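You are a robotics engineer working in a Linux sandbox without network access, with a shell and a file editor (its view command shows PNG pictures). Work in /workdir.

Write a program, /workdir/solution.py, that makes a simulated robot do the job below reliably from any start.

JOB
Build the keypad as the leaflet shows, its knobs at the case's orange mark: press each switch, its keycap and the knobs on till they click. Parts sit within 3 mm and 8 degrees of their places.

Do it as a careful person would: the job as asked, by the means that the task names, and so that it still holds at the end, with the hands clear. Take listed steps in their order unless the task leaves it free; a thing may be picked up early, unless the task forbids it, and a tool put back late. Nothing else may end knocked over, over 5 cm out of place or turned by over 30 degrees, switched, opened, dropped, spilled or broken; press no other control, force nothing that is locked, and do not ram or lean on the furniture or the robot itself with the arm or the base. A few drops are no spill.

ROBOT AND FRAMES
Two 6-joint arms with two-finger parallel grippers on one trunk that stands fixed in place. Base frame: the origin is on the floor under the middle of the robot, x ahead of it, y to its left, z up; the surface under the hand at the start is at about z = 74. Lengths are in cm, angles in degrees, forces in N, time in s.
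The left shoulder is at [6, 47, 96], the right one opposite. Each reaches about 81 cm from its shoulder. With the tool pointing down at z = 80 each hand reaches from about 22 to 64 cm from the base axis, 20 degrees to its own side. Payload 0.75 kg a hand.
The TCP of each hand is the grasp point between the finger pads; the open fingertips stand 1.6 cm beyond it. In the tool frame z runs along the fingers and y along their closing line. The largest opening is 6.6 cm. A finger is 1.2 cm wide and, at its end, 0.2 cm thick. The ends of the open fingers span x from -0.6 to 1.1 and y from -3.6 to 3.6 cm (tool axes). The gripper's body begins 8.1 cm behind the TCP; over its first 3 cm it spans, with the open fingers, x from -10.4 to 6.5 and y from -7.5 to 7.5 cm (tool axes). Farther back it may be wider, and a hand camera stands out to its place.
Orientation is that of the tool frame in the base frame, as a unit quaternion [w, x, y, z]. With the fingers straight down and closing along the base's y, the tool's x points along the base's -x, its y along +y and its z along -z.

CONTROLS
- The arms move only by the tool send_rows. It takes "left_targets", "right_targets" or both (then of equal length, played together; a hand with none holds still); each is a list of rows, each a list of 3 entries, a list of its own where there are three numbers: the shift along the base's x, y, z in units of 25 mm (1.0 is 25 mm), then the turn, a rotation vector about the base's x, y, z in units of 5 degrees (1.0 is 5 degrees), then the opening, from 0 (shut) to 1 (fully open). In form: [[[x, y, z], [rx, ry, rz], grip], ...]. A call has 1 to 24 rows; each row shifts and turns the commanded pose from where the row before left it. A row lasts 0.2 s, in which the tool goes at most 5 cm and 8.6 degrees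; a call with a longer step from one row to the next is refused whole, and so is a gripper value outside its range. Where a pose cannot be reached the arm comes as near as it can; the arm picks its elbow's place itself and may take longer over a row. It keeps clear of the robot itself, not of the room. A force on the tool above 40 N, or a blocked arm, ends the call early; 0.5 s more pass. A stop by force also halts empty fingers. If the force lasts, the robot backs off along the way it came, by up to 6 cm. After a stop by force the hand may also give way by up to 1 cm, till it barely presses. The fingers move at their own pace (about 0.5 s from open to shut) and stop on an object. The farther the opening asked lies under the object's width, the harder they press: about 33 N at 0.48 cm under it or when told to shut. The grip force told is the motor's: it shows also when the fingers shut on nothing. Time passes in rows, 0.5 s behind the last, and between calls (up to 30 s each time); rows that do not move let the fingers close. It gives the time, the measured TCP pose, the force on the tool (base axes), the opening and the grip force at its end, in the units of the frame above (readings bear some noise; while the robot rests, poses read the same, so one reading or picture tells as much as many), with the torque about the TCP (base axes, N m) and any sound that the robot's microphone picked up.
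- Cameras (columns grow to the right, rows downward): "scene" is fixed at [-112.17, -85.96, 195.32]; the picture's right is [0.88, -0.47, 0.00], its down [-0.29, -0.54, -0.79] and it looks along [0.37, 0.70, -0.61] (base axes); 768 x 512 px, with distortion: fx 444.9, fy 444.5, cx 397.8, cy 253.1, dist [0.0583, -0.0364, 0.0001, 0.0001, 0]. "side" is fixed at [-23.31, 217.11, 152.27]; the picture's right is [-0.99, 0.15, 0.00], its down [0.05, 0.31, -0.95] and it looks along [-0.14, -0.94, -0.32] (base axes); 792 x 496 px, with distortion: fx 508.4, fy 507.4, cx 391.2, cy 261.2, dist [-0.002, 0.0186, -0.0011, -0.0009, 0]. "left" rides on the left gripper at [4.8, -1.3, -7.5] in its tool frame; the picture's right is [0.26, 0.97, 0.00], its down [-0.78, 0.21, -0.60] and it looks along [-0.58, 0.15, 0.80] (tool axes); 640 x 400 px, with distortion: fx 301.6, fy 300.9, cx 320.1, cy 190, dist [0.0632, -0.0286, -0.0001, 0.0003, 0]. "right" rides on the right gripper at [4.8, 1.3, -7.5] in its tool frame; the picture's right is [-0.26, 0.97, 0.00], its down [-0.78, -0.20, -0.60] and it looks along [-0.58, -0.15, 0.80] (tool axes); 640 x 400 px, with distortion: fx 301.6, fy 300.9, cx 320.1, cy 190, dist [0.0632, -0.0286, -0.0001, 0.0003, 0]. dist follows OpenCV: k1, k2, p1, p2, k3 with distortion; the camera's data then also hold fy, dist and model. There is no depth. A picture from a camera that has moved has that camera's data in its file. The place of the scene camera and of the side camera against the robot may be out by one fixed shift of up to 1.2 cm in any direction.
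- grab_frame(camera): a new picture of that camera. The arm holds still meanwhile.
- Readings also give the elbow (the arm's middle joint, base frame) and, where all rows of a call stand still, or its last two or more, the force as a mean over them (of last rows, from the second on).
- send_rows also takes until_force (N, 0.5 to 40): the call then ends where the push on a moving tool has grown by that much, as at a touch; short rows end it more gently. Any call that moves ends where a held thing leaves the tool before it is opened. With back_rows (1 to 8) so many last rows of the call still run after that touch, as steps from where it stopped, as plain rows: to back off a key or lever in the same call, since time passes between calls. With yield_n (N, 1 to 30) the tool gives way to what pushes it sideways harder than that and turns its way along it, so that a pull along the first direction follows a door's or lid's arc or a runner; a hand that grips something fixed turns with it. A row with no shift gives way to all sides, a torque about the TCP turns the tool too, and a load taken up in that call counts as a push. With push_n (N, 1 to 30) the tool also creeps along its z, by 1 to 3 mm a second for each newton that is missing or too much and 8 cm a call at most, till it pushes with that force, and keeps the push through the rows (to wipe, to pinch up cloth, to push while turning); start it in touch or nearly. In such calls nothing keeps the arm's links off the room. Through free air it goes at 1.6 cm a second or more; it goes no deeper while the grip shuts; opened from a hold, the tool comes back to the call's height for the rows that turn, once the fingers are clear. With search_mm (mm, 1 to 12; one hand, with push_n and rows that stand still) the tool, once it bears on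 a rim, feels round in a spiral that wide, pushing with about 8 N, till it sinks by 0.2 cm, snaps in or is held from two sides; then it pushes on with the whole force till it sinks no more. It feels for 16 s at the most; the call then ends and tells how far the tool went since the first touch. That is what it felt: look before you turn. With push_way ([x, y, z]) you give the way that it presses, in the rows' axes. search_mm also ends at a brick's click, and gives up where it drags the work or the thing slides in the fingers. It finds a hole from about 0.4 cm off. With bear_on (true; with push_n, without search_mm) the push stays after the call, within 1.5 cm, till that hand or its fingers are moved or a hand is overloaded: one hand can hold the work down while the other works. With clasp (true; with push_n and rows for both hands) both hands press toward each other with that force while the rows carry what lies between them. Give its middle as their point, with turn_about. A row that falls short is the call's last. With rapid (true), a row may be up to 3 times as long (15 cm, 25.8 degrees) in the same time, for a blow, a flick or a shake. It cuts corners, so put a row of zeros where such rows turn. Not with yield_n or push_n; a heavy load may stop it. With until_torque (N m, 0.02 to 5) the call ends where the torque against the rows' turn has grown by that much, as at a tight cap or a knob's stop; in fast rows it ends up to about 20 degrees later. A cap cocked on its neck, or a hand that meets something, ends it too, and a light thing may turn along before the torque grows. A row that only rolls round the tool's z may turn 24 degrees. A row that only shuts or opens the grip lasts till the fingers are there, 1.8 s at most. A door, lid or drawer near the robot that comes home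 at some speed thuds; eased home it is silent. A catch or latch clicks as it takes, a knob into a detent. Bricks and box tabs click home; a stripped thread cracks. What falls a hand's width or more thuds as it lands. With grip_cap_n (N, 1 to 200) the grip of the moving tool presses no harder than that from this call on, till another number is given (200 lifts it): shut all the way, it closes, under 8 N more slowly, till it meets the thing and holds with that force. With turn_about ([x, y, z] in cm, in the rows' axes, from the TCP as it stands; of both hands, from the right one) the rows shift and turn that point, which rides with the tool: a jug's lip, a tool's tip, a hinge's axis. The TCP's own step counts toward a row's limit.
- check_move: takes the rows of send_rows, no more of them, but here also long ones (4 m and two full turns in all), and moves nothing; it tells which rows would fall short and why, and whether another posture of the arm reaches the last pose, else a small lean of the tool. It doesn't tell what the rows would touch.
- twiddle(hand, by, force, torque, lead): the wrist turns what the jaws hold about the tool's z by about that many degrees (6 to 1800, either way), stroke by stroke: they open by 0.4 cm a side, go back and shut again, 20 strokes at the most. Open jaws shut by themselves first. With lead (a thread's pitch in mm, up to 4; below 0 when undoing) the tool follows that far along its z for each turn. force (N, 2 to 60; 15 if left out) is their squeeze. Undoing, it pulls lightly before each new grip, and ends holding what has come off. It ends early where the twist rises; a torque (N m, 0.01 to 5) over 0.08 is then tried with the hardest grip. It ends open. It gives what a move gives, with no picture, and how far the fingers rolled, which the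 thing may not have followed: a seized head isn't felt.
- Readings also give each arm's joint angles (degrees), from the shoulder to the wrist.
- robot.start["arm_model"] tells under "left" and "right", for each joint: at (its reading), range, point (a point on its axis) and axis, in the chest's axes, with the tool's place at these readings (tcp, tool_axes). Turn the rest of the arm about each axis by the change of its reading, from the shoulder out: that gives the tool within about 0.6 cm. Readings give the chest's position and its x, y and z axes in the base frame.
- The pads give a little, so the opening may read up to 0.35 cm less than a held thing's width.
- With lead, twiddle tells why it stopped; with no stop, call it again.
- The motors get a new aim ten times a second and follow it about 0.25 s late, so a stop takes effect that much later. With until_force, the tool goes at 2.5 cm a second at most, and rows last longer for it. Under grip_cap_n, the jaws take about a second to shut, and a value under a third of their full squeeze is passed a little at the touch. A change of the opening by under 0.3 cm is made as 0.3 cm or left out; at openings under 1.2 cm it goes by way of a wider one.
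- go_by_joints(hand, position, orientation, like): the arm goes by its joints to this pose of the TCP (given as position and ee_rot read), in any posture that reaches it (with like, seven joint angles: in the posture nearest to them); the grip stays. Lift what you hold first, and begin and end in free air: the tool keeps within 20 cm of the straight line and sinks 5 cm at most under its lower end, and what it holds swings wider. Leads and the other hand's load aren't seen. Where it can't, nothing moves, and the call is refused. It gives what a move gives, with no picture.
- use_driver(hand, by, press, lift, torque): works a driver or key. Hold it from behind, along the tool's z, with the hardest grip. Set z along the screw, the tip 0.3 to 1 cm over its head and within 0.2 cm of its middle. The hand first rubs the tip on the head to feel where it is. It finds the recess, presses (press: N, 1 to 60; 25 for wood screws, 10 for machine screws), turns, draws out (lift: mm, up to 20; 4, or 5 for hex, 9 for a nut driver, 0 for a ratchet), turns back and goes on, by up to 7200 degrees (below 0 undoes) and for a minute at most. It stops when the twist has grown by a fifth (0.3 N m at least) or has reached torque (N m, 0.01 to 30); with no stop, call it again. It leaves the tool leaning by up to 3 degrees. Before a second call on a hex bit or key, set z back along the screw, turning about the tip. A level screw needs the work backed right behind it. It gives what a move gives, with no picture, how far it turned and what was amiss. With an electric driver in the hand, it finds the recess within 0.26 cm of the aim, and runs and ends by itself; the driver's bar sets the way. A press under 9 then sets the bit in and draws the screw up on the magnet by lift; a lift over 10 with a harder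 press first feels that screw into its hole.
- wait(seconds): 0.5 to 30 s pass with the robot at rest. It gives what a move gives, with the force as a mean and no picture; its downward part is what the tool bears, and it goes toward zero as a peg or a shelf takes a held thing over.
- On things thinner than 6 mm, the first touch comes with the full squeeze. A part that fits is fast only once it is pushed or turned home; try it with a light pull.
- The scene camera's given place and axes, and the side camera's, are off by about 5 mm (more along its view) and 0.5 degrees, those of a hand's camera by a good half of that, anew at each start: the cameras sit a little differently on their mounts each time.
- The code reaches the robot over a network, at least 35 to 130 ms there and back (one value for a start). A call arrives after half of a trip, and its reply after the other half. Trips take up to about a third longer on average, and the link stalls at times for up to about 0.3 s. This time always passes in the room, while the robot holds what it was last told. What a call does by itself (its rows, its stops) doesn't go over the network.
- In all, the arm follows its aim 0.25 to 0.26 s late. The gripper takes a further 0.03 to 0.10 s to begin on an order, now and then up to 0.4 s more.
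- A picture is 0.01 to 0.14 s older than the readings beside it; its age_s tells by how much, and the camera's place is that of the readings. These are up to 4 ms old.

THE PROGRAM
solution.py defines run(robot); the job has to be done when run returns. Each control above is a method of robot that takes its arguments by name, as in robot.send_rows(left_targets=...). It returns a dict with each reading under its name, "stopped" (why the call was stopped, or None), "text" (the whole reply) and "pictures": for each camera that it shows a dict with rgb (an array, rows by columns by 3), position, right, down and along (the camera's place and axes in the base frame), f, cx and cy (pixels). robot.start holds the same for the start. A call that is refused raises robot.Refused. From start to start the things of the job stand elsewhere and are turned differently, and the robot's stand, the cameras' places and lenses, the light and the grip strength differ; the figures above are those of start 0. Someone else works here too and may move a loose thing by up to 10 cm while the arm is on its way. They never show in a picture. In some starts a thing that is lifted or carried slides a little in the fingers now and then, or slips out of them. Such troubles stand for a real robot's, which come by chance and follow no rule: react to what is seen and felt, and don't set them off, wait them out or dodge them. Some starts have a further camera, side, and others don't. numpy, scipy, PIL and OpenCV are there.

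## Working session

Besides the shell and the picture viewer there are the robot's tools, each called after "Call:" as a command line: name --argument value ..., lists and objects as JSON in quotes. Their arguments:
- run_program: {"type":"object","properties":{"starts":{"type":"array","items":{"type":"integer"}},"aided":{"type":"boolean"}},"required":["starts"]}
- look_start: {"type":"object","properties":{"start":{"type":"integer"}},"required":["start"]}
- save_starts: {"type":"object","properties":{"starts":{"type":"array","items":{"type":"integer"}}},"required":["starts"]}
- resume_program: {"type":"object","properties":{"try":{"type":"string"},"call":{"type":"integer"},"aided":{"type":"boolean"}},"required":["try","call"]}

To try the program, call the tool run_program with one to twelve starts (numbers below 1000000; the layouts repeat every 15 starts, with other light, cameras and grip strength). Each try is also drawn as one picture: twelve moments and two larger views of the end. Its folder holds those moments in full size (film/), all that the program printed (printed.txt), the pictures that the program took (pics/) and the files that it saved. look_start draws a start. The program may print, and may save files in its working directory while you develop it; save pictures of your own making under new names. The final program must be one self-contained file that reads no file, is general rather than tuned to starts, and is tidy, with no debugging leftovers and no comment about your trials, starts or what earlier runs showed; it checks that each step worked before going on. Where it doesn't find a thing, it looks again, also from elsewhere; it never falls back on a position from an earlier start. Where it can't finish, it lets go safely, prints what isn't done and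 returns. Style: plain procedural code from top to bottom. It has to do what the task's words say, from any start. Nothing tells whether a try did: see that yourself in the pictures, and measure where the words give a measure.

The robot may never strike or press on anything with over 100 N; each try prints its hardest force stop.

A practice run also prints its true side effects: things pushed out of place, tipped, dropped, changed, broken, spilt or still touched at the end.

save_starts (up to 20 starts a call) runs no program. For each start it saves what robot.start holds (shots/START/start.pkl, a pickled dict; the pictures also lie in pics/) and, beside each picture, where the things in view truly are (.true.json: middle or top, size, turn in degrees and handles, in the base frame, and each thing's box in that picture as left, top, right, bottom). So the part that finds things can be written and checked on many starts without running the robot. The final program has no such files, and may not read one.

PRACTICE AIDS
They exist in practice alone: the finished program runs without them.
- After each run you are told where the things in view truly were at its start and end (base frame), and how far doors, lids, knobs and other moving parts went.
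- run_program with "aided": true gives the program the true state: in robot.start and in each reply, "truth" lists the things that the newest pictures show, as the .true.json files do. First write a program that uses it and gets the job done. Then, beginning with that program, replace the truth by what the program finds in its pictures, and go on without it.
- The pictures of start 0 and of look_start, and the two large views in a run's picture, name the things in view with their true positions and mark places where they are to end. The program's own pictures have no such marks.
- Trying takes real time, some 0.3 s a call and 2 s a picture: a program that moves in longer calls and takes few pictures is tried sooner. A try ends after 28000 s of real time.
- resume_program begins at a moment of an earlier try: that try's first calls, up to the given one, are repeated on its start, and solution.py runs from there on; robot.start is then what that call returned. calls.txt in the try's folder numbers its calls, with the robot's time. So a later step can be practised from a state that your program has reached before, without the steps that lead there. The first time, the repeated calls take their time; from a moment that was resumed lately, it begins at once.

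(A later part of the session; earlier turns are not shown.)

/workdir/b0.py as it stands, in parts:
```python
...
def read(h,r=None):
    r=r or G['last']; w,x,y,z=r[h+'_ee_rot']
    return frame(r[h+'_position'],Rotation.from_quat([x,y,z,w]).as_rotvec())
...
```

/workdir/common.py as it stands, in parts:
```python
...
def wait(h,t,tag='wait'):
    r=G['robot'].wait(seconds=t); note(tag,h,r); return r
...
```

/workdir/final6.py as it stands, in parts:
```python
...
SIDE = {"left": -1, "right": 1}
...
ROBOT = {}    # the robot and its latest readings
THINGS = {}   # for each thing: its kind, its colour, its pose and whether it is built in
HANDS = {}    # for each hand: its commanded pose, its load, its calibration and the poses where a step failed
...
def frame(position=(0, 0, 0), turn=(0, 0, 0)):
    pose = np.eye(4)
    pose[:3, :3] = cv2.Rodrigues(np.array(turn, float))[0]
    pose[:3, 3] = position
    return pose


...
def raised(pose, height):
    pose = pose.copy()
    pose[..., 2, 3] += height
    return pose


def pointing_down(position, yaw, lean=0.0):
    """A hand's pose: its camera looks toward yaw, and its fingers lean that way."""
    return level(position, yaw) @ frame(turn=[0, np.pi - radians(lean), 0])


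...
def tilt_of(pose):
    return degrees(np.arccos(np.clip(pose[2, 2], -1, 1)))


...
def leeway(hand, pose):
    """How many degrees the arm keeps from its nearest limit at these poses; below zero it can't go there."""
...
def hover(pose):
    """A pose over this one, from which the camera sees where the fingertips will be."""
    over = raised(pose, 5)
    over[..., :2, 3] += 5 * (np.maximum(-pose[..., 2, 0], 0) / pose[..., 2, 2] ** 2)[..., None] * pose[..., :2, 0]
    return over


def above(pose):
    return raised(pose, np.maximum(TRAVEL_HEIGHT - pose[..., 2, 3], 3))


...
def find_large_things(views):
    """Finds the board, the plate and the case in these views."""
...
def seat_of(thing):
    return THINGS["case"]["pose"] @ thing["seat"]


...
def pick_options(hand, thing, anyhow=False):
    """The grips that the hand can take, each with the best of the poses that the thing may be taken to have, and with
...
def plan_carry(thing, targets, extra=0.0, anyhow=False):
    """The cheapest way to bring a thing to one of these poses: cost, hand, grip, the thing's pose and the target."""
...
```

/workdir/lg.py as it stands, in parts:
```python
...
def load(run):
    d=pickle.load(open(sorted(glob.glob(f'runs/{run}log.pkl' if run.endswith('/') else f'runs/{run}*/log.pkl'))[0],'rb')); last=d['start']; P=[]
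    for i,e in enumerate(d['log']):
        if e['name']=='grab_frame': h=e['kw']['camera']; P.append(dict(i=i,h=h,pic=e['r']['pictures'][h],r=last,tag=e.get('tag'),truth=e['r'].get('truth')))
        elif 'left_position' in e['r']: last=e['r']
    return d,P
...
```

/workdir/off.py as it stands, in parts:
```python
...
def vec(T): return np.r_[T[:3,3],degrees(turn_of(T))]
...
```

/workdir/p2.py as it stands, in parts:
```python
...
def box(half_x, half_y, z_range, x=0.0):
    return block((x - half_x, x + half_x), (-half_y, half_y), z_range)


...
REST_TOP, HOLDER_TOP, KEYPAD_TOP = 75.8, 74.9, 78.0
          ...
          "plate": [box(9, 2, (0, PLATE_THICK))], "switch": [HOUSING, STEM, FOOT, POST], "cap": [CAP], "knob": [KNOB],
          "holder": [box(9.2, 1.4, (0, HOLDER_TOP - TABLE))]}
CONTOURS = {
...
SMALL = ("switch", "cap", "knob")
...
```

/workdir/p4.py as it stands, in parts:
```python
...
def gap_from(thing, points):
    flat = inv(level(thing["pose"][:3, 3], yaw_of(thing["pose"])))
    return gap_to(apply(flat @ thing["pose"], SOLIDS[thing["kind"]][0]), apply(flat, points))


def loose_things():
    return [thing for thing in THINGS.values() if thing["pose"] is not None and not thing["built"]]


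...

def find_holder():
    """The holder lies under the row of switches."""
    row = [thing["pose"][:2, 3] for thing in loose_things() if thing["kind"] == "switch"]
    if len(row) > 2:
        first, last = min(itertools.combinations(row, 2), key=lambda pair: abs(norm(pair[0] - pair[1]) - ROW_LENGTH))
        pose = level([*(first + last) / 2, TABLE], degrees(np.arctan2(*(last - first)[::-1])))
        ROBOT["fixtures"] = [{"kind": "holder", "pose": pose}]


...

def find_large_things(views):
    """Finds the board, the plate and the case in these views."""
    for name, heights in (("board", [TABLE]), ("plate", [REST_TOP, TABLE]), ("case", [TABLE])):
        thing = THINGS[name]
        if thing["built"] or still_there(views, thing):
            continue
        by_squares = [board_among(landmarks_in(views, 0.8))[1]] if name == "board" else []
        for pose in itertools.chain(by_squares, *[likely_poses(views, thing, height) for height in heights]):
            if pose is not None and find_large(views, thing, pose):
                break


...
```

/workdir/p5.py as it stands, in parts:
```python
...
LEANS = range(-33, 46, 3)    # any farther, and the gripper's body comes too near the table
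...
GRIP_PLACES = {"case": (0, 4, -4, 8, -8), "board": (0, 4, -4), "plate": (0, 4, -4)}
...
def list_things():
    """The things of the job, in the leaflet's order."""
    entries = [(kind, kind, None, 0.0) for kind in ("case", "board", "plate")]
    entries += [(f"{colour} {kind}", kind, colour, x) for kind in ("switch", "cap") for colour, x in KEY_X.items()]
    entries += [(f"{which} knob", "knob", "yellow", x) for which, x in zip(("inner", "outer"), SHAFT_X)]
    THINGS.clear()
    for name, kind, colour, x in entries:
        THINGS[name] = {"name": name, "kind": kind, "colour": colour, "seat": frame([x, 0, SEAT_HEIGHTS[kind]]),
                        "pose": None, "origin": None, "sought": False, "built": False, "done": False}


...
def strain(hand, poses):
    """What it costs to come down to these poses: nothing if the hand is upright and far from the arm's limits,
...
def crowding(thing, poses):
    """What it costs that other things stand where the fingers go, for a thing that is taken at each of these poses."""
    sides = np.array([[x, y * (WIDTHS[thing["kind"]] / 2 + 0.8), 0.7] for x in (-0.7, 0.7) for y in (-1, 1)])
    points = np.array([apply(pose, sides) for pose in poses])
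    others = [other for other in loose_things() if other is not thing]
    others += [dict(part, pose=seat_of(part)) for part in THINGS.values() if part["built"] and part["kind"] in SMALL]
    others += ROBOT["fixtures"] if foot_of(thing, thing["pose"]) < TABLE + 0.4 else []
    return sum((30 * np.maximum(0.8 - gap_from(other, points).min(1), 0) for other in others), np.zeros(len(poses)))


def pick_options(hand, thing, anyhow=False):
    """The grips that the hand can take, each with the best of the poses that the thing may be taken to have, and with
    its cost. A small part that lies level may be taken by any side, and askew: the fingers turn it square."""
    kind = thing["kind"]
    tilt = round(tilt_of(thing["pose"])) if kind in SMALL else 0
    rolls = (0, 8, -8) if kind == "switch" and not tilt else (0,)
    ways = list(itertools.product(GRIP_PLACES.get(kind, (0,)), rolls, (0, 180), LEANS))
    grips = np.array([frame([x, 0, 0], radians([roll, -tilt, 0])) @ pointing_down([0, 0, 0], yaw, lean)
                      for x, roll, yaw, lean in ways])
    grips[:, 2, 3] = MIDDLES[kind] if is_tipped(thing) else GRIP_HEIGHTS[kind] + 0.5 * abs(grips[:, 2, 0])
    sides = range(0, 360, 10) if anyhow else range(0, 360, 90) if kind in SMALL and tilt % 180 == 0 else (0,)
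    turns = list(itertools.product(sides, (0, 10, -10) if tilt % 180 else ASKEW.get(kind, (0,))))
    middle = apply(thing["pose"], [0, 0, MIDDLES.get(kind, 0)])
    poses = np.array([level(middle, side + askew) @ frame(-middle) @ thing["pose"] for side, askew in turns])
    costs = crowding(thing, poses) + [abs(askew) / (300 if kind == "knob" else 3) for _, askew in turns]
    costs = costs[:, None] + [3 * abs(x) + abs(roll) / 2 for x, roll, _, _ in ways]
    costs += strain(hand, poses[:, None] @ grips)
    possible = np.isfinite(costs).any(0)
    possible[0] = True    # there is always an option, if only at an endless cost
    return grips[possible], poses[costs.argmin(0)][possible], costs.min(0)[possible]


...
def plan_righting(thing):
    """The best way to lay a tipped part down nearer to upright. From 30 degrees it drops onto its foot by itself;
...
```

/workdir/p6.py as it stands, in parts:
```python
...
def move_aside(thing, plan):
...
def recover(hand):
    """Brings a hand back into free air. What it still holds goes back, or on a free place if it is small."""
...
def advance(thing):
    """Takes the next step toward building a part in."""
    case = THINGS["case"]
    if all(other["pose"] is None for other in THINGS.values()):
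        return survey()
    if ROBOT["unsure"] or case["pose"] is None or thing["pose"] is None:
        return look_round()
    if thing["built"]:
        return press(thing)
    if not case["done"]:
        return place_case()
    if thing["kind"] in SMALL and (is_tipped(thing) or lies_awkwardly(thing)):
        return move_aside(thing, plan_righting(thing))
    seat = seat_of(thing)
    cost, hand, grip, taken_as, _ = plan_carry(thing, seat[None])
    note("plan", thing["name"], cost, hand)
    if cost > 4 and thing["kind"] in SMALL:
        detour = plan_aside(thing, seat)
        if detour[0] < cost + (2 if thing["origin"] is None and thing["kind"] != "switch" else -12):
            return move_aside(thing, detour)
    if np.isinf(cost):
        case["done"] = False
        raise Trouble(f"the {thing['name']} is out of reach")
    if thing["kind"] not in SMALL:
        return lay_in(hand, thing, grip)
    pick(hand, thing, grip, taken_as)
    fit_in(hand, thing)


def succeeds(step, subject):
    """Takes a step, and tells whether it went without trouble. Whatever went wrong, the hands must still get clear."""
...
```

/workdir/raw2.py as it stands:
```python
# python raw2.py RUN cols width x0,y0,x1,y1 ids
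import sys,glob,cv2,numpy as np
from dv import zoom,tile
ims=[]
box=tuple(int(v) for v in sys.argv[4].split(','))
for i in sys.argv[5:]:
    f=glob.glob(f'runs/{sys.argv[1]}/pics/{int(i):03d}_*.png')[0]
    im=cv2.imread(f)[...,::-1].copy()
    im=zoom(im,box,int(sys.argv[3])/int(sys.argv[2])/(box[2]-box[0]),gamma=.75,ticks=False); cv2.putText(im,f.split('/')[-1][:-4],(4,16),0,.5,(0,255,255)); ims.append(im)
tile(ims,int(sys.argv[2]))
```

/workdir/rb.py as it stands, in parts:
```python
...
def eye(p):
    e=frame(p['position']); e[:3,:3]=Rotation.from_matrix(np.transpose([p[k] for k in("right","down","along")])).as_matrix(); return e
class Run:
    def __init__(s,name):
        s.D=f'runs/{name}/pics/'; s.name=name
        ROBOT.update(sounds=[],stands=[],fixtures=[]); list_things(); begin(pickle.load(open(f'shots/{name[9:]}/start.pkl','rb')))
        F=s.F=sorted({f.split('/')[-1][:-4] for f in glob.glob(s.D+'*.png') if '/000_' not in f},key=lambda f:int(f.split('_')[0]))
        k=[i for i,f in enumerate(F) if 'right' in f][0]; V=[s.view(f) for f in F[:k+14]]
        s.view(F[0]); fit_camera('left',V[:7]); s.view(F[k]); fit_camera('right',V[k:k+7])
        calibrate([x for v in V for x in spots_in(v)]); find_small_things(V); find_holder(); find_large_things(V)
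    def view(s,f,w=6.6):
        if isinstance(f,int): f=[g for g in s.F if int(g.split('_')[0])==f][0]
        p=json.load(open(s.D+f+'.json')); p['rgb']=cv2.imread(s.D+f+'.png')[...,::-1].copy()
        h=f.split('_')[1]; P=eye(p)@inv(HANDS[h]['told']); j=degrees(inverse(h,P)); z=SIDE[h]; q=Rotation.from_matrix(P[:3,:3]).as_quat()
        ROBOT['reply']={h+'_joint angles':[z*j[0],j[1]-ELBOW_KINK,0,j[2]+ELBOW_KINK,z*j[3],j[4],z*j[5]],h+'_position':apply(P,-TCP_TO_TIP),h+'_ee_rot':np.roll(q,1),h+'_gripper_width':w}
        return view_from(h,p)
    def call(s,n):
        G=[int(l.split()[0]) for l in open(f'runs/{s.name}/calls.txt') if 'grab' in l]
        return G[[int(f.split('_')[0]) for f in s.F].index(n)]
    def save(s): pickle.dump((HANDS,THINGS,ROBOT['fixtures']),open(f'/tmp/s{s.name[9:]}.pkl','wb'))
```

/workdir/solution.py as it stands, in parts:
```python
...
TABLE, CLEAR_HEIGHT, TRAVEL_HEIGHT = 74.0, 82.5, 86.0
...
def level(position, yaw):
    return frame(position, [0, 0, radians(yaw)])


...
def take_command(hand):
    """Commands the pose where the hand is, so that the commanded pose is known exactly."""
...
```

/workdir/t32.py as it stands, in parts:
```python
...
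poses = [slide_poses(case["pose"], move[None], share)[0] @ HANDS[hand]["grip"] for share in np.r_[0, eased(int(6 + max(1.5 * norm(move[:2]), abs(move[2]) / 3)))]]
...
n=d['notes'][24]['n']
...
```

```bash
cd /workdir && python raw2.py 070_start237 3 1440 0,0,640,400 153 163 180 184 234 402 677 741 812; cat > t91.py <<'E'
from rb import *
r=Run('070_start237'); 
for n in('case','board','plate'): print(n,vec(THINGS[n]['pose']))
V=[r.view(i) for i in (174,177,180,184,187,190,193,198,201,204,208,211,214,217)]
THINGS['board']['pose']=None
find_large_things(V); THINGS['case']['done']=True; r.save(); print(r.call(217))
for n in('case','board','plate'): print(n,vec(THINGS[n]['pose']),tilt_of(THINGS[n]['pose']))
t=THINGS['board']; c=plan_carry(t,seat_of(t)[None]); print(c[:2],vec(c[2]))
V=[r.view(i) for i in (753,756,759,762,765,768,771,776,779,782,785,788,791,794)]
find_large_things(V)
for n in('case','board','plate'): print(n,vec(THINGS[n]['pose']),tilt_of(THINGS[n]['pose']))
pickle.dump((HANDS,THINGS,ROBOT['fixtures']),open('/tmp/s237b.pkl','wb')); print(r.call(932))
t=THINGS['plate']
for h in SIDE:
    g,p,c=pick_options(h,t); print(h,len(c),c.min())
for x in (-8,-4,0,4,8):
  for yaw in (0,180):
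    P=np.array([t['pose']@frame([x,0,0])@pointing_down([0,0,0],yaw,l) for l in range(-33,46,9)])
    print(x,yaw,np.min([leeway('left',s) for s in (above(hover(P)),raised(P,6),raised(P,-1))],0))
E
time python t91.py
```

```text
case [43.69 -1.28 74.01  0.06  0.11 -7.51]
board [  51.78   20.75   75.82    0.18    0.04 -100.  ]
plate [  59.63   19.36   75.81   -0.15   -0.05 -100.11]
186
case [ 35.45  -4.49  74.04   0.18   0.36 -42.67] 0.3879687522299507
board [  48.39   21.43   74.23    5.51   -7.54 -100.37] 8.18610837880253
plate [  59.64   19.34   75.79    0.06   -0.09 -100.02] 0.09585897528749518
(np.float64(0.5295383415029), 'left') [  0.     0.    -0.04 179.45  -0.    14.12]
case [ 35.46  -4.48  74.05   0.12   0.26 -42.67] 0.28403338245495346
board [ 50.58  20.8   73.99  -0.11  -0.19 -99.54] 0.19614495332059736
plate [ 61.41  18.67  75.83   0.05  -0.04 -98.57] 0.05360103537449106
871
left 1 inf
right 1 inf
-8 0 [-13.78 -12.32 -11.25 -11.   -11.    -7.42  -3.09  -1.57  -3.03]
-8 180 [ -1.2   -1.88  -4.92 -11.   -11.   -11.   -11.76 -13.04 -14.68]
-4 0 [-13.71 -12.29 -11.25 -11.   -11.   -11.    -5.36  -1.66  -3.12]
-4 180 [ -1.69  -3.99 -11.   -11.   -11.   -11.   -11.74 -12.99 -14.59]
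0 0 [-13.64 -12.25 -11.24 -11.   -11.   -11.   -11.    -4.08  -4.48]
0 180 [ -3.49 -11.   -11.   -11.   -11.   -11.   -11.72 -12.94 -14.49]
4 0 [-13.56 -12.22 -11.24 -11.   -11.   -11.   -11.77 -11.23  -7.81]
4 180 [-11.   -12.36 -11.25 -11.   -11.   -11.   -11.7  -12.88 -14.39]
8 0 [-13.48 -12.19 -11.23 -11.   -11.   -11.   -11.75 -13.09 -14.88]
8 180 [-13.89 -12.33 -11.25 -11.   -11.   -11.   -11.68 -12.83 -14.28]
real	0m15.679s
user	0m17.287s
sys	0m0.550s
```

View /workdir/v/a.png

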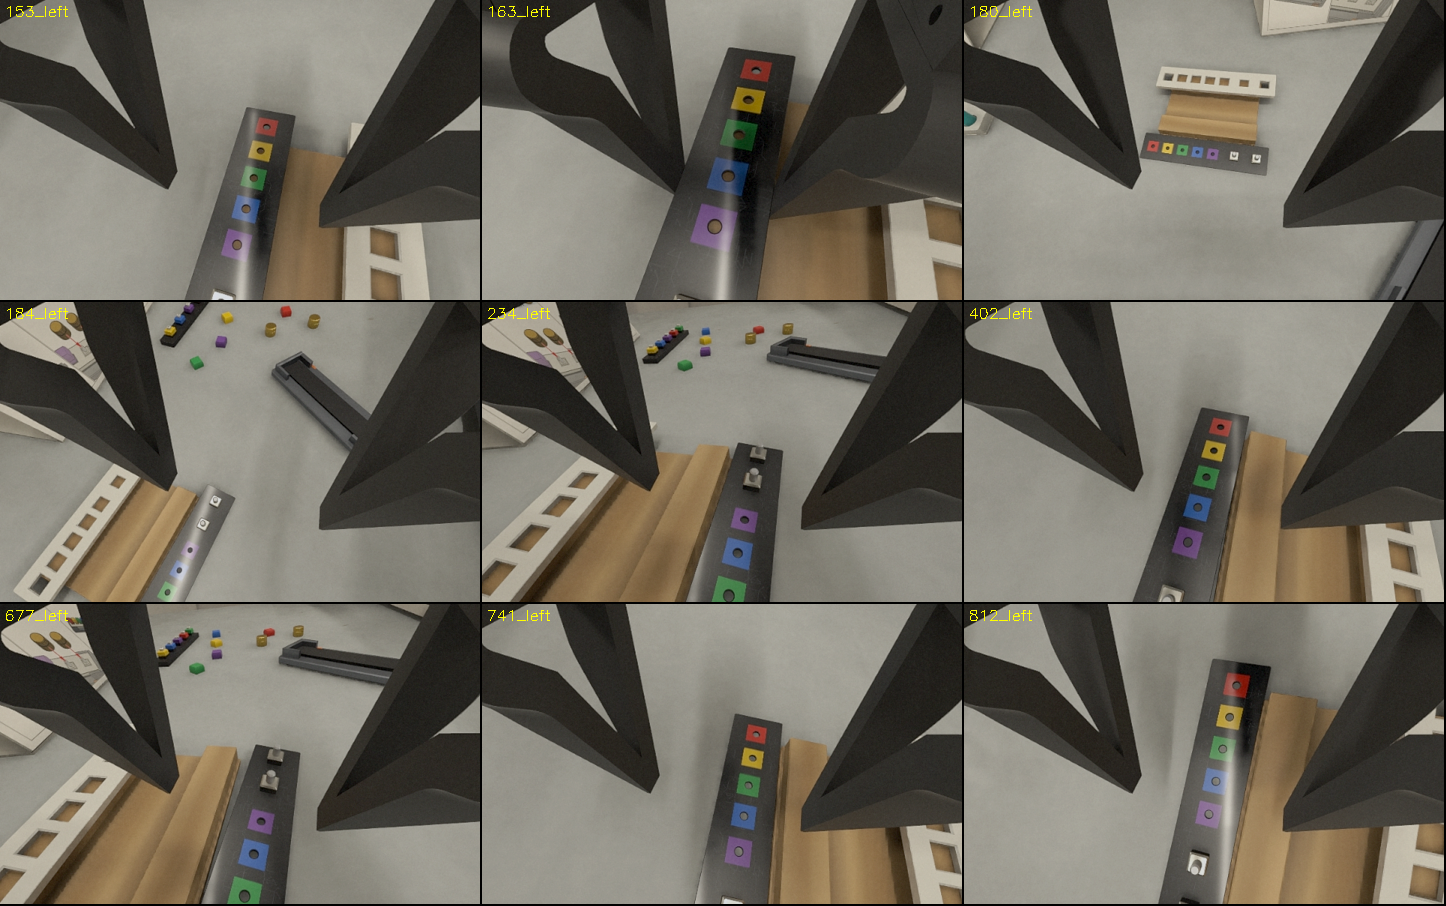

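```bash
cd /workdir && grep -h -A12 '"plate rest"' shots/*/pics/*.true.json | tr -d ' \n' | grep -o '"platerest"[^}]*' | head -2; python - <<'E'
def sub(f,*pairs):
    s=open(f).read()
    for a,b in pairs:
        assert s.count(a)==1,(f,a); s=s.replace(a,b)
    open(f,'w').write(s)
sub('p2.py',('''"holder": [box(9.2, 1.4, (0, HOLDER_TOP - TABLE))]}''','''"holder": [box(9.2, 1.4, (0, HOLDER_TOP - TABLE))], "ridge": [box(7, 1.6, (TABLE - REST_TOP, 0))]}'''))
sub('p4.py',('''def find_holder():
    """The holder lies under the row of switches."""
''','''def find_fixtures():
    """A ridge of their rest lies under the board and the plate, and the holder under the row of switches."""
    for thing in loose_things():
        if thing["kind"] in ("board", "plate"):
            thing["home"] = thing["pose"]
            ROBOT["fixtures"].append({"kind": "ridge", "pose": thing["pose"]})
'''),('''ROBOT["fixtures"] = [{"kind": "holder", "pose": pose}]''','''ROBOT["fixtures"].append({"kind": "holder", "pose": pose})'''),
('''    find_holder()
    find_large_things(views)
''','''    find_large_things(views)
    find_fixtures()
'''))
sub('p5.py',('''                        "pose": None, "origin": None, "sought": False, "built": False, "done": False}''',
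'''                        "pose": None, "origin": None, "home": None, "sought": False, "built": False, "done": False}'''),
('''    return sum((30 * np.maximum(0.8 - gap_from(other, points).min(1), 0) for other in others), np.zeros(len(poses)))
''','''    room = np.where((thing["kind"] in SMALL) | (points[..., 2] < TABLE + 1.5), 0.8, 0)    # a high edge needs none
    return sum((30 * np.maximum(room - gap_from(other, points), 0).max(1) for other in others), np.zeros(len(poses)))


def is_hemmed_in(thing):
    """Whether the board or the plate has fallen so close beside something that only its ends can be gripped."""
    places = [thing["pose"] @ frame([x, 0, 0]) for x in GRIP_PLACES[thing["kind"]]]
    return crowding(thing, places).min() > 10


def grip_ways(kind, tilt, anyhow):
    """The ways to grip a kind of thing: the place along it, the hand's roll, yaw and lean, and what that costs.
    A rolled hand reaches farther; on the board and the plate that is the last resort."""
    if anyhow and kind not in SMALL:
        return [(x, 0, yaw, lean, 0) for x, yaw in ((-8.3, 0), (8.3, 180)) for lean in LEANS]
    rolls = (0, 8, -8) if kind in ("switch", "board", "plate") and not tilt else (0,)
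    return [(x, roll, yaw, lean, 3 * abs(x) + abs(roll) * (0.5 if kind == "switch" else 6))
            for x, roll, yaw, lean in itertools.product(GRIP_PLACES.get(kind, (0,)), rolls, (0, 180), LEANS)]
'''),
('''    rolls = (0, 8, -8) if kind == "switch" and not tilt else (0,)
    ways = list(itertools.product(GRIP_PLACES.get(kind, (0,)), rolls, (0, 180), LEANS))
''','''    ways = grip_ways(kind, tilt, anyhow)
'''),
('''for x, roll, yaw, lean in ways])''','''for x, roll, yaw, lean, _ in ways])'''),
('''    sides = range(0, 360, 10) if anyhow else range(0, 360, 90) if kind in SMALL and tilt % 180 == 0 else (0,)
''','''    sides = range(0, 360, 360 if kind not in SMALL else 10 if anyhow else 360 if tilt % 180 else 90)
'''),
('''    costs = crowding(thing, poses) + [abs(askew) / (300 if kind == "knob" else 3) for _, askew in turns]
    costs = costs[:, None] + [3 * abs(x) + abs(roll) / 2 for x, roll, _, _ in ways]
    costs += strain(hand, poses[:, None] @ grips)
    possible = np.isfinite(costs).any(0)
''','''    crowded = {x: crowding(thing, poses @ frame([x, 0, 0])) for x in {way[0] for way in ways}}
    costs = np.transpose([crowded[x] + cost for x, *_, cost in ways]) + strain(hand, poses[:, None] @ grips)
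    costs += [[abs(askew) / (300 if kind == "knob" else 3)] for _, askew in turns]
    possible = costs.min(0) < costs.min() + (np.inf if kind in SMALL else 36)
'''))
sub('p6.py',('''        return move_aside(thing, plan_righting(thing))
''','''        return move_aside(thing, plan_righting(thing))
    if thing["home"] is not None and is_hemmed_in(thing):
        return move_aside(thing, plan_carry(thing, thing["home"] @ [np.eye(4), level([0, 0, 0], 180)], anyhow=True))
'''))
sub('rb.py',('find_holder(); find_large_things(V)','find_large_things(V); find_fixtures()'))
E
sed -i 's/^t=THINGS\[.board.\]; c=plan_carry.*/t=THINGS["board"]; c=plan_carry(t,t["home"]@[np.eye(4),level([0,0,0],180)],anyhow=True); print(is_hemmed_in(t),c[:2],vec(c[2])); t=THINGS["plate"]; c=plan_carry(t,seat_of(t)[None]); print(is_hemmed_in(t),c[:2],vec(c[2]))/; /^for x in (-8/,$d' t91.py; echo 'c=plan_carry(t,seat_of(t)[None]); print(c[:2],vec(c[2]))' >> t91.py; python t91.py
cat > exp.py <<'E'
def tell(tag):
    r=ROBOT['robot'].grab_frame(camera='scene')
    print(tag,'|'.join(f"{t['name'][:12]} {t['centre']} y{t['yaw']:.0f} t{t['tilt']:.0f}" for t in r.get('truth') or [] if t['name'] in('keypad case','keypad board','switch plate','plate rest')))
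def main():
    global grip_ways
    t=THINGS['board']; tell('start')
    for _ in range(3):
        if not t['done']:
            if not succeeds(advance,t): recover(ROBOT['hand'])
            tell('step')
    if not t['done']: return
    old=grip_ways
    grip_ways=lambda k,*a:[w for w in old(k,*a) if k!='plate' or w[1]]
    succeeds(advance,THINGS['plate']); tell('plate')
E
cat > mkr2.py <<'E'
import glob,pickle
S=open('/tmp/s237.pkl','rb').read()
src=''.join(open(f).read() for f in sorted(glob.glob('p[0-9].py')))+open('exp.py').read()+f'''
def run(robot):
    H,T,X=pickle.loads({S!r})
    HANDS.update(H); THINGS.update(T); ROBOT.update(robot=robot,sounds=[],rounds=0,stands=[],fixtures=X,unsure=False,hand="right",reply=robot.wait(seconds=.5))
    for h in SIDE: take_command(h)
    main()
'''+open('dev.py').read()
open('solution.py','w').write(src)
E
python mkr2.py
```

```text
"platerest","centre":[60.4,25.1,74.9],"size":[14.0,11.0,1.8],"yaw":-84.0,"tilt":0,"foot_top_z":[74.0,75.8],"box":[364,211,432,272]
"platerest","centre":[60.4,25.1,74.9],"size":[14.0,11.0,1.8],"yaw":-84.0,"tilt":0,"foot_top_z":[74.0,75.8]
case [43.69 -1.28 74.01  0.06  0.11 -7.51]
board [  51.78   20.75   75.82    0.18    0.04 -100.  ]
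plate [  59.63   19.36   75.81   -0.15   -0.05 -100.11]
186
case [ 35.45  -4.49  74.04   0.18   0.36 -42.67] 0.3879687522299507
board [  48.39   21.43   74.23    5.51   -7.54 -100.37] 8.18610837880253
plate [  59.64   19.34   75.79    0.06   -0.09 -100.02] 0.09585897528749518
True (np.float64(4.274275759515331), 'left') [ -8.3    0.    -0.12   0.   180.     0.  ]
False (np.float64(4.625314595690469), 'left') [  0.     0.     0.18 175.03  -0.    42.02]
case [ 35.46  -4.48  74.05   0.12   0.26 -42.67] 0.28403338245495346
board [ 50.58  20.8   73.99  -0.11  -0.19 -99.54] 0.19614495332059736
plate [ 61.41  18.67  75.83   0.05  -0.04 -98.57] 0.05360103537449106
871
left 66 49.58222400811806
right 1 inf
(np.float64(50.269076101012445), 'left') [   0.      0.      0.1  -169.97    1.88  -26.92]
```

Call:
resume_program --try "070_start237" --call 186 --aided true

```text
start 237: the program ran to its end; ended at 555 s after 160 calls; force stops 0; side effects: none; picture: runs/072_start237/film.png
truly, at the start (base frame, cm): keypad case middle [43.1, -1.0, 75.1], turned -7.0 degrees; keypad board middle [51.2, 21.1, 76.7], turned -100.0 degrees; switch plate middle [59.0, 19.8, 76.0], turned -100.0 degrees; red key switch middle [62.5, -24.2, 75.6], turned -97.0 degrees; yellow key switch middle [63.9, -13.5, 75.6], turned -97.0 degrees; green key switch middle [62.1, -27.8, 75.6], turned -97.0 degrees; blue key switch middle [63.4, -17.1, 75.6], turned -97.0 degrees; purple key switch middle [63.0, -20.6, 75.6], turned -97.0 degrees; red keycap middle [44.8, -25.1, 74.5], turned 114.0 degrees; yellow keycap middle [55.5, -21.1, 74.5], turned 42.0 degrees; green keycap middle [57.1, -8.1, 74.5], turned -134.0 degrees; blue keycap middle [56.3, -28.2, 74.5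], turned 95.0 degrees; purple keycap middle [54.6, -14.2, 74.5], turned 3.0 degrees; brass knob middle [46.5, -18.8, 74.8], turned -127.0 degrees; brass knob middle [39.3, -22.6, 74.8], turned 84.0 degrees; switch holder middle [63.0, -20.6, 74.4], turned -97.0 degrees
truly, at the end (base frame, cm): keypad case middle [34.9, -4.2, 75.1], turned -42.0 degrees; keypad board middle [34.9, -4.2, 76.4], turned -42.0 degrees; switch plate middle [34.9, -4.2, 75.9], turned -42.0 degrees; red key switch middle [62.5, -24.2, 75.6], turned -97.0 degrees; yellow key switch middle [63.9, -13.5, 75.6], turned -97.0 degrees; green key switch middle [62.1, -27.8, 75.6], turned -97.0 degrees; blue key switch middle [63.4, -17.1, 75.6], turned -97.0 degrees; purple key switch middle [63.0, -20.6, 75.6], turned -97.0 degrees; red keycap middle [44.8, -25.1, 74.5], turned 114.0 degrees; yellow keycap middle [55.5, -21.1, 74.5], turned 42.0 degrees; green keycap middle [57.1, -8.1, 74.5], turned -134.0 degrees; blue keycap middle [56.3, -28.2, 74.5], turned 95.0 degrees; purple keycap middle [54.6, -14.2, 74.5], turned 3.0 degrees; brass knob middle [46.5, -18.8, 74.8], turned -127.0 degrees; brass knob middle [39.3, -22.6, 74.8], turned 84.0 degrees; switch holder middle [63.0, -20.6, 74.4], turned -97.0 degrees
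start keypad case [34.9, -4.2, 75.1] y-42 t0|keypad board [47.6, 21.8, 75.1] y-100 t7|switch plate [59.0, 19.7, 76.0] y-100 t0
step keypad case [34.9, -4.2, 75.1] y-42 t0|keypad board [51.5, 21.2, 76.7] y-100 t0|switch plate [59.1, 19.7, 76.0] y-100 t0|plate rest [55.1, 20.4, 74.9] y-100 t0
step keypad case [34.9, -4.2, 75.1] y-42 t0|keypad board [34.9, -4.2, 76.4] y-42 t0|switch plate [59.1, 19.7, 76.0] y-100 t0
plate keypad case [34.9, -4.2, 75.1] y-42 t0|keypad board [34.9, -4.2, 76.4] y-42 t0|switch plate [34.9, -4.2, 75.9] y-42 t0
{} 143
```

```bash
cd /workdir && cp final6.py solution.py; python nt.py 071_start237/ 2>&1 | cut -c1-190 | head -90
```

```text
Traceback (most recent call last):
  File "/workdir/nt.py", line 23, in <module>
    d,P=lg.load(sys.argv[1]); A=sys.argv[2:]+[None]*3
        ~~~~~~~^^^^^^^^^^^^^
  File "/workdir/lg.py", line 4, in load
    d=pickle.load(open(sorted(glob.glob(f'runs/{run}log.pkl' if run.endswith('/') else f'runs/{run}*/log.pkl'))[0],'rb')); last=d['start']; P=[]
                       ~~~~~~~~~~~~~~~~~~~~~~~~~~~~~~~~~~~~~~~~~~~~~~~~~~~~~~~~~~~~~~~~~~~~~~~~~~~~~~~~~~~~~~~~^^^
IndexError: list index out of range
```

```bash
cd /workdir && python nt.py 072_start237/ 2>&1 | cut -c1-150 | head -50; sh mkf; cp solution.py final7.py; awk 'length>120' solution.py; nproc; cat > t92.py <<'E'
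import sys,copy,time,lg,numpy as np,glob
run=sys.argv[1]
d,P=lg.load(run+'/'); st=[n for n in d['notes'] if n.get('state') and all(t['pose'] is not None for t in n['state'][1].values())][0]['state']
out=[]
for f in('final6.py','final7.py'):
    g={}; exec(open(f).read(),g); H,T=copy.deepcopy(st); g['HANDS'].update(H); g['list_things'](); g['ROBOT'].update(stands=[],fixtures=[],sounds=[])
    for k in g['THINGS']: g['THINGS'][k]['pose']=T[k]['pose']
    g.get('find_holder',g.get('find_fixtures'))(); t0=time.process_time()
    gain,hand,grip,move,_,way=g['plan_case'](); o=[(round(gain,2),hand,None if grip is None else grip.round(2).tolist(),move.round(2).tolist())]; dt=time.process_time()-t0
    c=g['THINGS']['case']; c['pose']=g['slide_poses'](c['pose'],move[None],1)[0]
    for t in list(g['THINGS'].values())[1:]:
        p=g['plan_carry'](t,g['seat_of'](t)[None]); o.append((t['name'],round(p[0],2),p[1],p[2].round(2).tolist()))
    out.append((o,dt))
print(run,'same' if out[0][0]==out[1][0] else [(a[:2],b[:2]) for a,b in zip(out[0][0],out[1][0]) if a!=b],[round(o[1],1) for o in out],[g['is_hemmed_in'](g['THINGS'][n]) for n in('board','plate')])
E
(ls -d runs/060_start*; ls -d runs/057_start{175,176,177,178,184,185}) 2>/dev/null | sed 's/runs\///' | OMP_NUM_THREADS=1 timeout 150 xargs -P $(nproc) -n1 python t92.py
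```

```text
#0 c4 aside board 4.27 left at=[51.78 20.75 75.82] tilt=0.16 yaw=-100.00
#1 c9 fit board True n=386 sup=0.98 moved=[-0.17 -0.09 0.00] yaw=0.04 tilt=7.80
#2 c14 descend left 0 miss=[0.07 0.03 -0.11]
#3 c16 tips board 0 low=0.18
#4 c17 grip board width=3.92 lean=0.00
#5 c19 held board n=380 sup=0.98 d=[0.05 0.01 -0.01 -0.86 0.14 0.28] tilt=7.58
#6 c24 held board n=379 sup=0.98 d=[0.03 0.00 -0.01 -0.38 1.08 -0.25] tilt=1.23
#7 c29 descend left 0 miss=[0.07 -0.08 0.06]
#8 c32 sunk 3 at=[-0.02 0.03 -0.21] f=[-7.30 3.20 9.90]
#9 c41 fit board True n=386 sup=1.00 moved=[0.16 0.01 -0.04] yaw=-0.61 tilt=0.01
#10 c42 plan board 0.48 left 
#11 c52 fit case True n=311 sup=0.99 moved=[-0.16 0.15 -0.03] yaw=0.25 tilt=0.16
#12 c58 fit board True n=344 sup=1.00 moved=[0.12 0.27 0.01] yaw=-0.08 tilt=0.09
#13 c63 descend left 0 miss=[-0.03 -0.03 0.05]
#14 c64 tips board 0 low=-0.36
#15 c65 grip board width=3.92 lean=-9.00
#16 c67 held board n=332 sup=0.99 d=[0.02 -0.01 -0.01 0.13 -0.00 0.35] tilt=0.42
#17 c71 fit case True n=151 sup=0.93 moved=[-0.02 -0.00 -0.09] yaw=-0.08 tilt=0.03
#18 c76 held board n=332 sup=1.00 d=[-0.00 -0.00 -0.00 -0.06 0.05 -0.01] tilt=0.32
#19 c81 descend left 0 miss=[0.03 -0.02 0.01]
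#20 c84 sunk 3 at=[0.00 0.02 -0.01] f=[-5.60 11.60 9.90]
#21 c100 flat board shares=[0.96 0.99] gaps=[-0.04 0.01 -0.08 -0.04 0.00 -0.18]
#22 c101 plan plate 48.86 left 
#23 c111 fit case True n=576 sup=0.99 moved=[-0.02 0.01 -0.07] yaw=-0.18 tilt=0.02
#24 c117 fit plate True n=357 sup=0.99 moved=[-0.02 0.13 -0.04] yaw=-0.07 tilt=0.09
#25 c122 descend left 0 miss=[-0.01 -0.09 -0.02]
#26 c123 tips plate 0 low=-0.11
#27 c124 grip plate width=3.92 lean=-11.88
#28 c126 held plate n=246 sup=0.96 d=[-0.01 -0.05 -0.02 -0.05 -0.23 0.17] tilt=0.27
#29 c130 fit case True n=379 sup=0.99 moved=[0.03 0.04 0.01] yaw=0.03 tilt=0.18
#30 c136 held plate n=246 sup=0.98 d=[-0.00 0.00 -0.00 -0.07 0.02 -0.06] tilt=0.38
#31 c141 descend left 0 miss=[0.01 0.05 -0.04]
#32 c143 sunk 2 at=[0.07 -0.08 0.39] f=[-0.40 1.80 9.50]
#33 c159 flat plate shares=[0.95 0.83] gaps=[-0.02 0.02 -0.12 -0.02 0.02 -0.33]
2
060_start187 same [6.1, 6.1] [np.False_, np.False_]
060_start188 same [6.9, 7.1] [np.False_, np.False_]
060_start189 same [7.3, 7.1] [np.False_, np.False_]
060_start190 same [7.1, 6.9] [np.False_, np.False_]
060_start192 same [5.4, 5.5] [np.False_, np.False_]
060_start191 same [7.9, 8.0] [np.False_, np.False_]
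060_start193 same [7.2, 7.1] [np.False_, np.False_]
060_start194 same [8.7, 8.9] [np.False_, np.False_]
060_start197 same [6.2, 6.1] [np.False_, np.False_]
060_start199 same [5.5, 5.2] [np.False_, np.False_]
060_start200 same [7.5, 7.2] [np.False_, np.False_]
060_start201 same [6.2, 6.2] [np.False_, np.False_]
057_start175 same [7.1, 7.8] [np.False_, np.False_]
057_start176 same [8.0, 8.7] [np.False_, np.False_]
057_start177 same [6.4, 6.9] [np.False_, np.False_]
057_start178 same [8.4, 9.5] [np.False_, np.False_]
057_start184 same [7.2, 6.9] [np.False_, np.False_]
057_start185 same [8.6, 8.1] [np.False_, np.False_]
```

```bash
cd /workdir && python - <<'E'
s=open('p6.py').read()
a='''        return move_aside(thing, plan_carry(thing, thing["home"] @ [np.eye(4), level([0, 0, 0], 180)], anyhow=True))
'''
b='''        way_back = plan_carry(thing, thing["home"] @ [np.eye(4), level([0, 0, 0], 180)], anyhow=True)
        if np.isfinite(way_back[0]):
            return move_aside(thing, way_back)
'''
assert a in s; open('p6.py','w').write(s.replace(a,b))
E
sh mkf; cp solution.py final7.py; mkdir -p bak/f7; cp p[1-6].py bak/f7/; awk 'length>120' solution.py; python -c "import solution"; grep -c 'note(\|find_holder\|truth\|pickle\|open(' solution.py; diff final6.py final7.py
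```

```text
0
361c361
<           "holder": [box(9.2, 1.4, (0, HOLDER_TOP - TABLE))]}
---
>           "holder": [box(9.2, 1.4, (0, HOLDER_TOP - TABLE))], "ridge": [box(7, 1.6, (TABLE - REST_TOP, 0))]}
880,881c880,885
< def find_holder():
<     """The holder lies under the row of switches."""
---
> def find_fixtures():
>     """A ridge of their rest lies under the board and the plate, and the holder under the row of switches."""
>     for thing in loose_things():
>         if thing["kind"] in ("board", "plate"):
>             thing["home"] = thing["pose"]
>             ROBOT["fixtures"].append({"kind": "ridge", "pose": thing["pose"]})
886c890
<         ROBOT["fixtures"] = [{"kind": "holder", "pose": pose}]
---
>         ROBOT["fixtures"].append({"kind": "holder", "pose": pose})
1090d1093
<     find_holder()
1091a1095
>     find_fixtures()
1115c1119
<                         "pose": None, "origin": None, "sought": False, "built": False, "done": False}
---
>                         "pose": None, "origin": None, "home": None, "sought": False, "built": False, "done": False}
1145c1149,1166
<     return sum((30 * np.maximum(0.8 - gap_from(other, points).min(1), 0) for other in others), np.zeros(len(poses)))
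---
>     room = np.where((thing["kind"] in SMALL) | (points[..., 2] < TABLE + 1.5), 0.8, 0)    # a high edge needs none
>     return sum((30 * np.maximum(room - gap_from(other, points), 0).max(1) for other in others), np.zeros(len(poses)))
> 
> 
> def is_hemmed_in(thing):
>     """Whether the board or the plate has fallen so close beside something that only its ends can be gripped."""
>     places = [thing["pose"] @ frame([x, 0, 0]) for x in GRIP_PLACES[thing["kind"]]]
>     return crowding(thing, places).min() > 10
> 
> 
> def grip_ways(kind, tilt, anyhow):
>     """The ways to grip a kind of thing: the place along it, the hand's roll, yaw and lean, and what that costs.
>     A rolled hand reaches farther; on the board and the plate that is the last resort."""
>     if anyhow and kind not in SMALL:
>         return [(x, 0, yaw, lean, 0) for x, yaw in ((-8.3, 0), (8.3, 180)) for lean in LEANS]
>     rolls = (0, 8, -8) if kind in ("switch", "board", "plate") and not tilt else (0,)
>     return [(x, roll, yaw, lean, 3 * abs(x) + abs(roll) * (0.5 if kind == "switch" else 6))
>             for x, roll, yaw, lean in itertools.product(GRIP_PLACES.get(kind, (0,)), rolls, (0, 180), LEANS)]
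1153,1154c1174
<     rolls = (0, 8, -8) if kind == "switch" and not tilt else (0,)
<     ways = list(itertools.product(GRIP_PLACES.get(kind, (0,)), rolls, (0, 180), LEANS))
---
>     ways = grip_ways(kind, tilt, anyhow)
1156c1176
<                       for x, roll, yaw, lean in ways])
---
>                       for x, roll, yaw, lean, _ in ways])
1158c1178
<     sides = range(0, 360, 10) if anyhow else range(0, 360, 90) if kind in SMALL and tilt % 180 == 0 else (0,)
---
>     sides = range(0, 360, 360 if kind not in SMALL else 10 if anyhow else 360 if tilt % 180 else 90)
1162,1165c1182,1185
<     costs = crowding(thing, poses) + [abs(askew) / (300 if kind == "knob" else 3) for _, askew in turns]
<     costs = costs[:, None] + [3 * abs(x) + abs(roll) / 2 for x, roll, _, _ in ways]
<     costs += strain(hand, poses[:, None] @ grips)
<     possible = np.isfinite(costs).any(0)
---
>     crowded = {x: crowding(thing, poses @ frame([x, 0, 0])) for x in {way[0] for way in ways}}
>     costs = np.transpose([crowded[x] + cost for x, *_, cost in ways]) + strain(hand, poses[:, None] @ grips)
>     costs += [[abs(askew) / (300 if kind == "knob" else 3)] for _, askew in turns]
>     possible = costs.min(0) < costs.min() + (np.inf if kind in SMALL else 36)
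1660a1681,1684
>     if thing["home"] is not None and is_hemmed_in(thing):
>         way_back = plan_carry(thing, thing["home"] @ [np.eye(4), level([0, 0, 0], 180)], anyhow=True)
>         if np.isfinite(way_back[0]):
>             return move_aside(thing, way_back)
```

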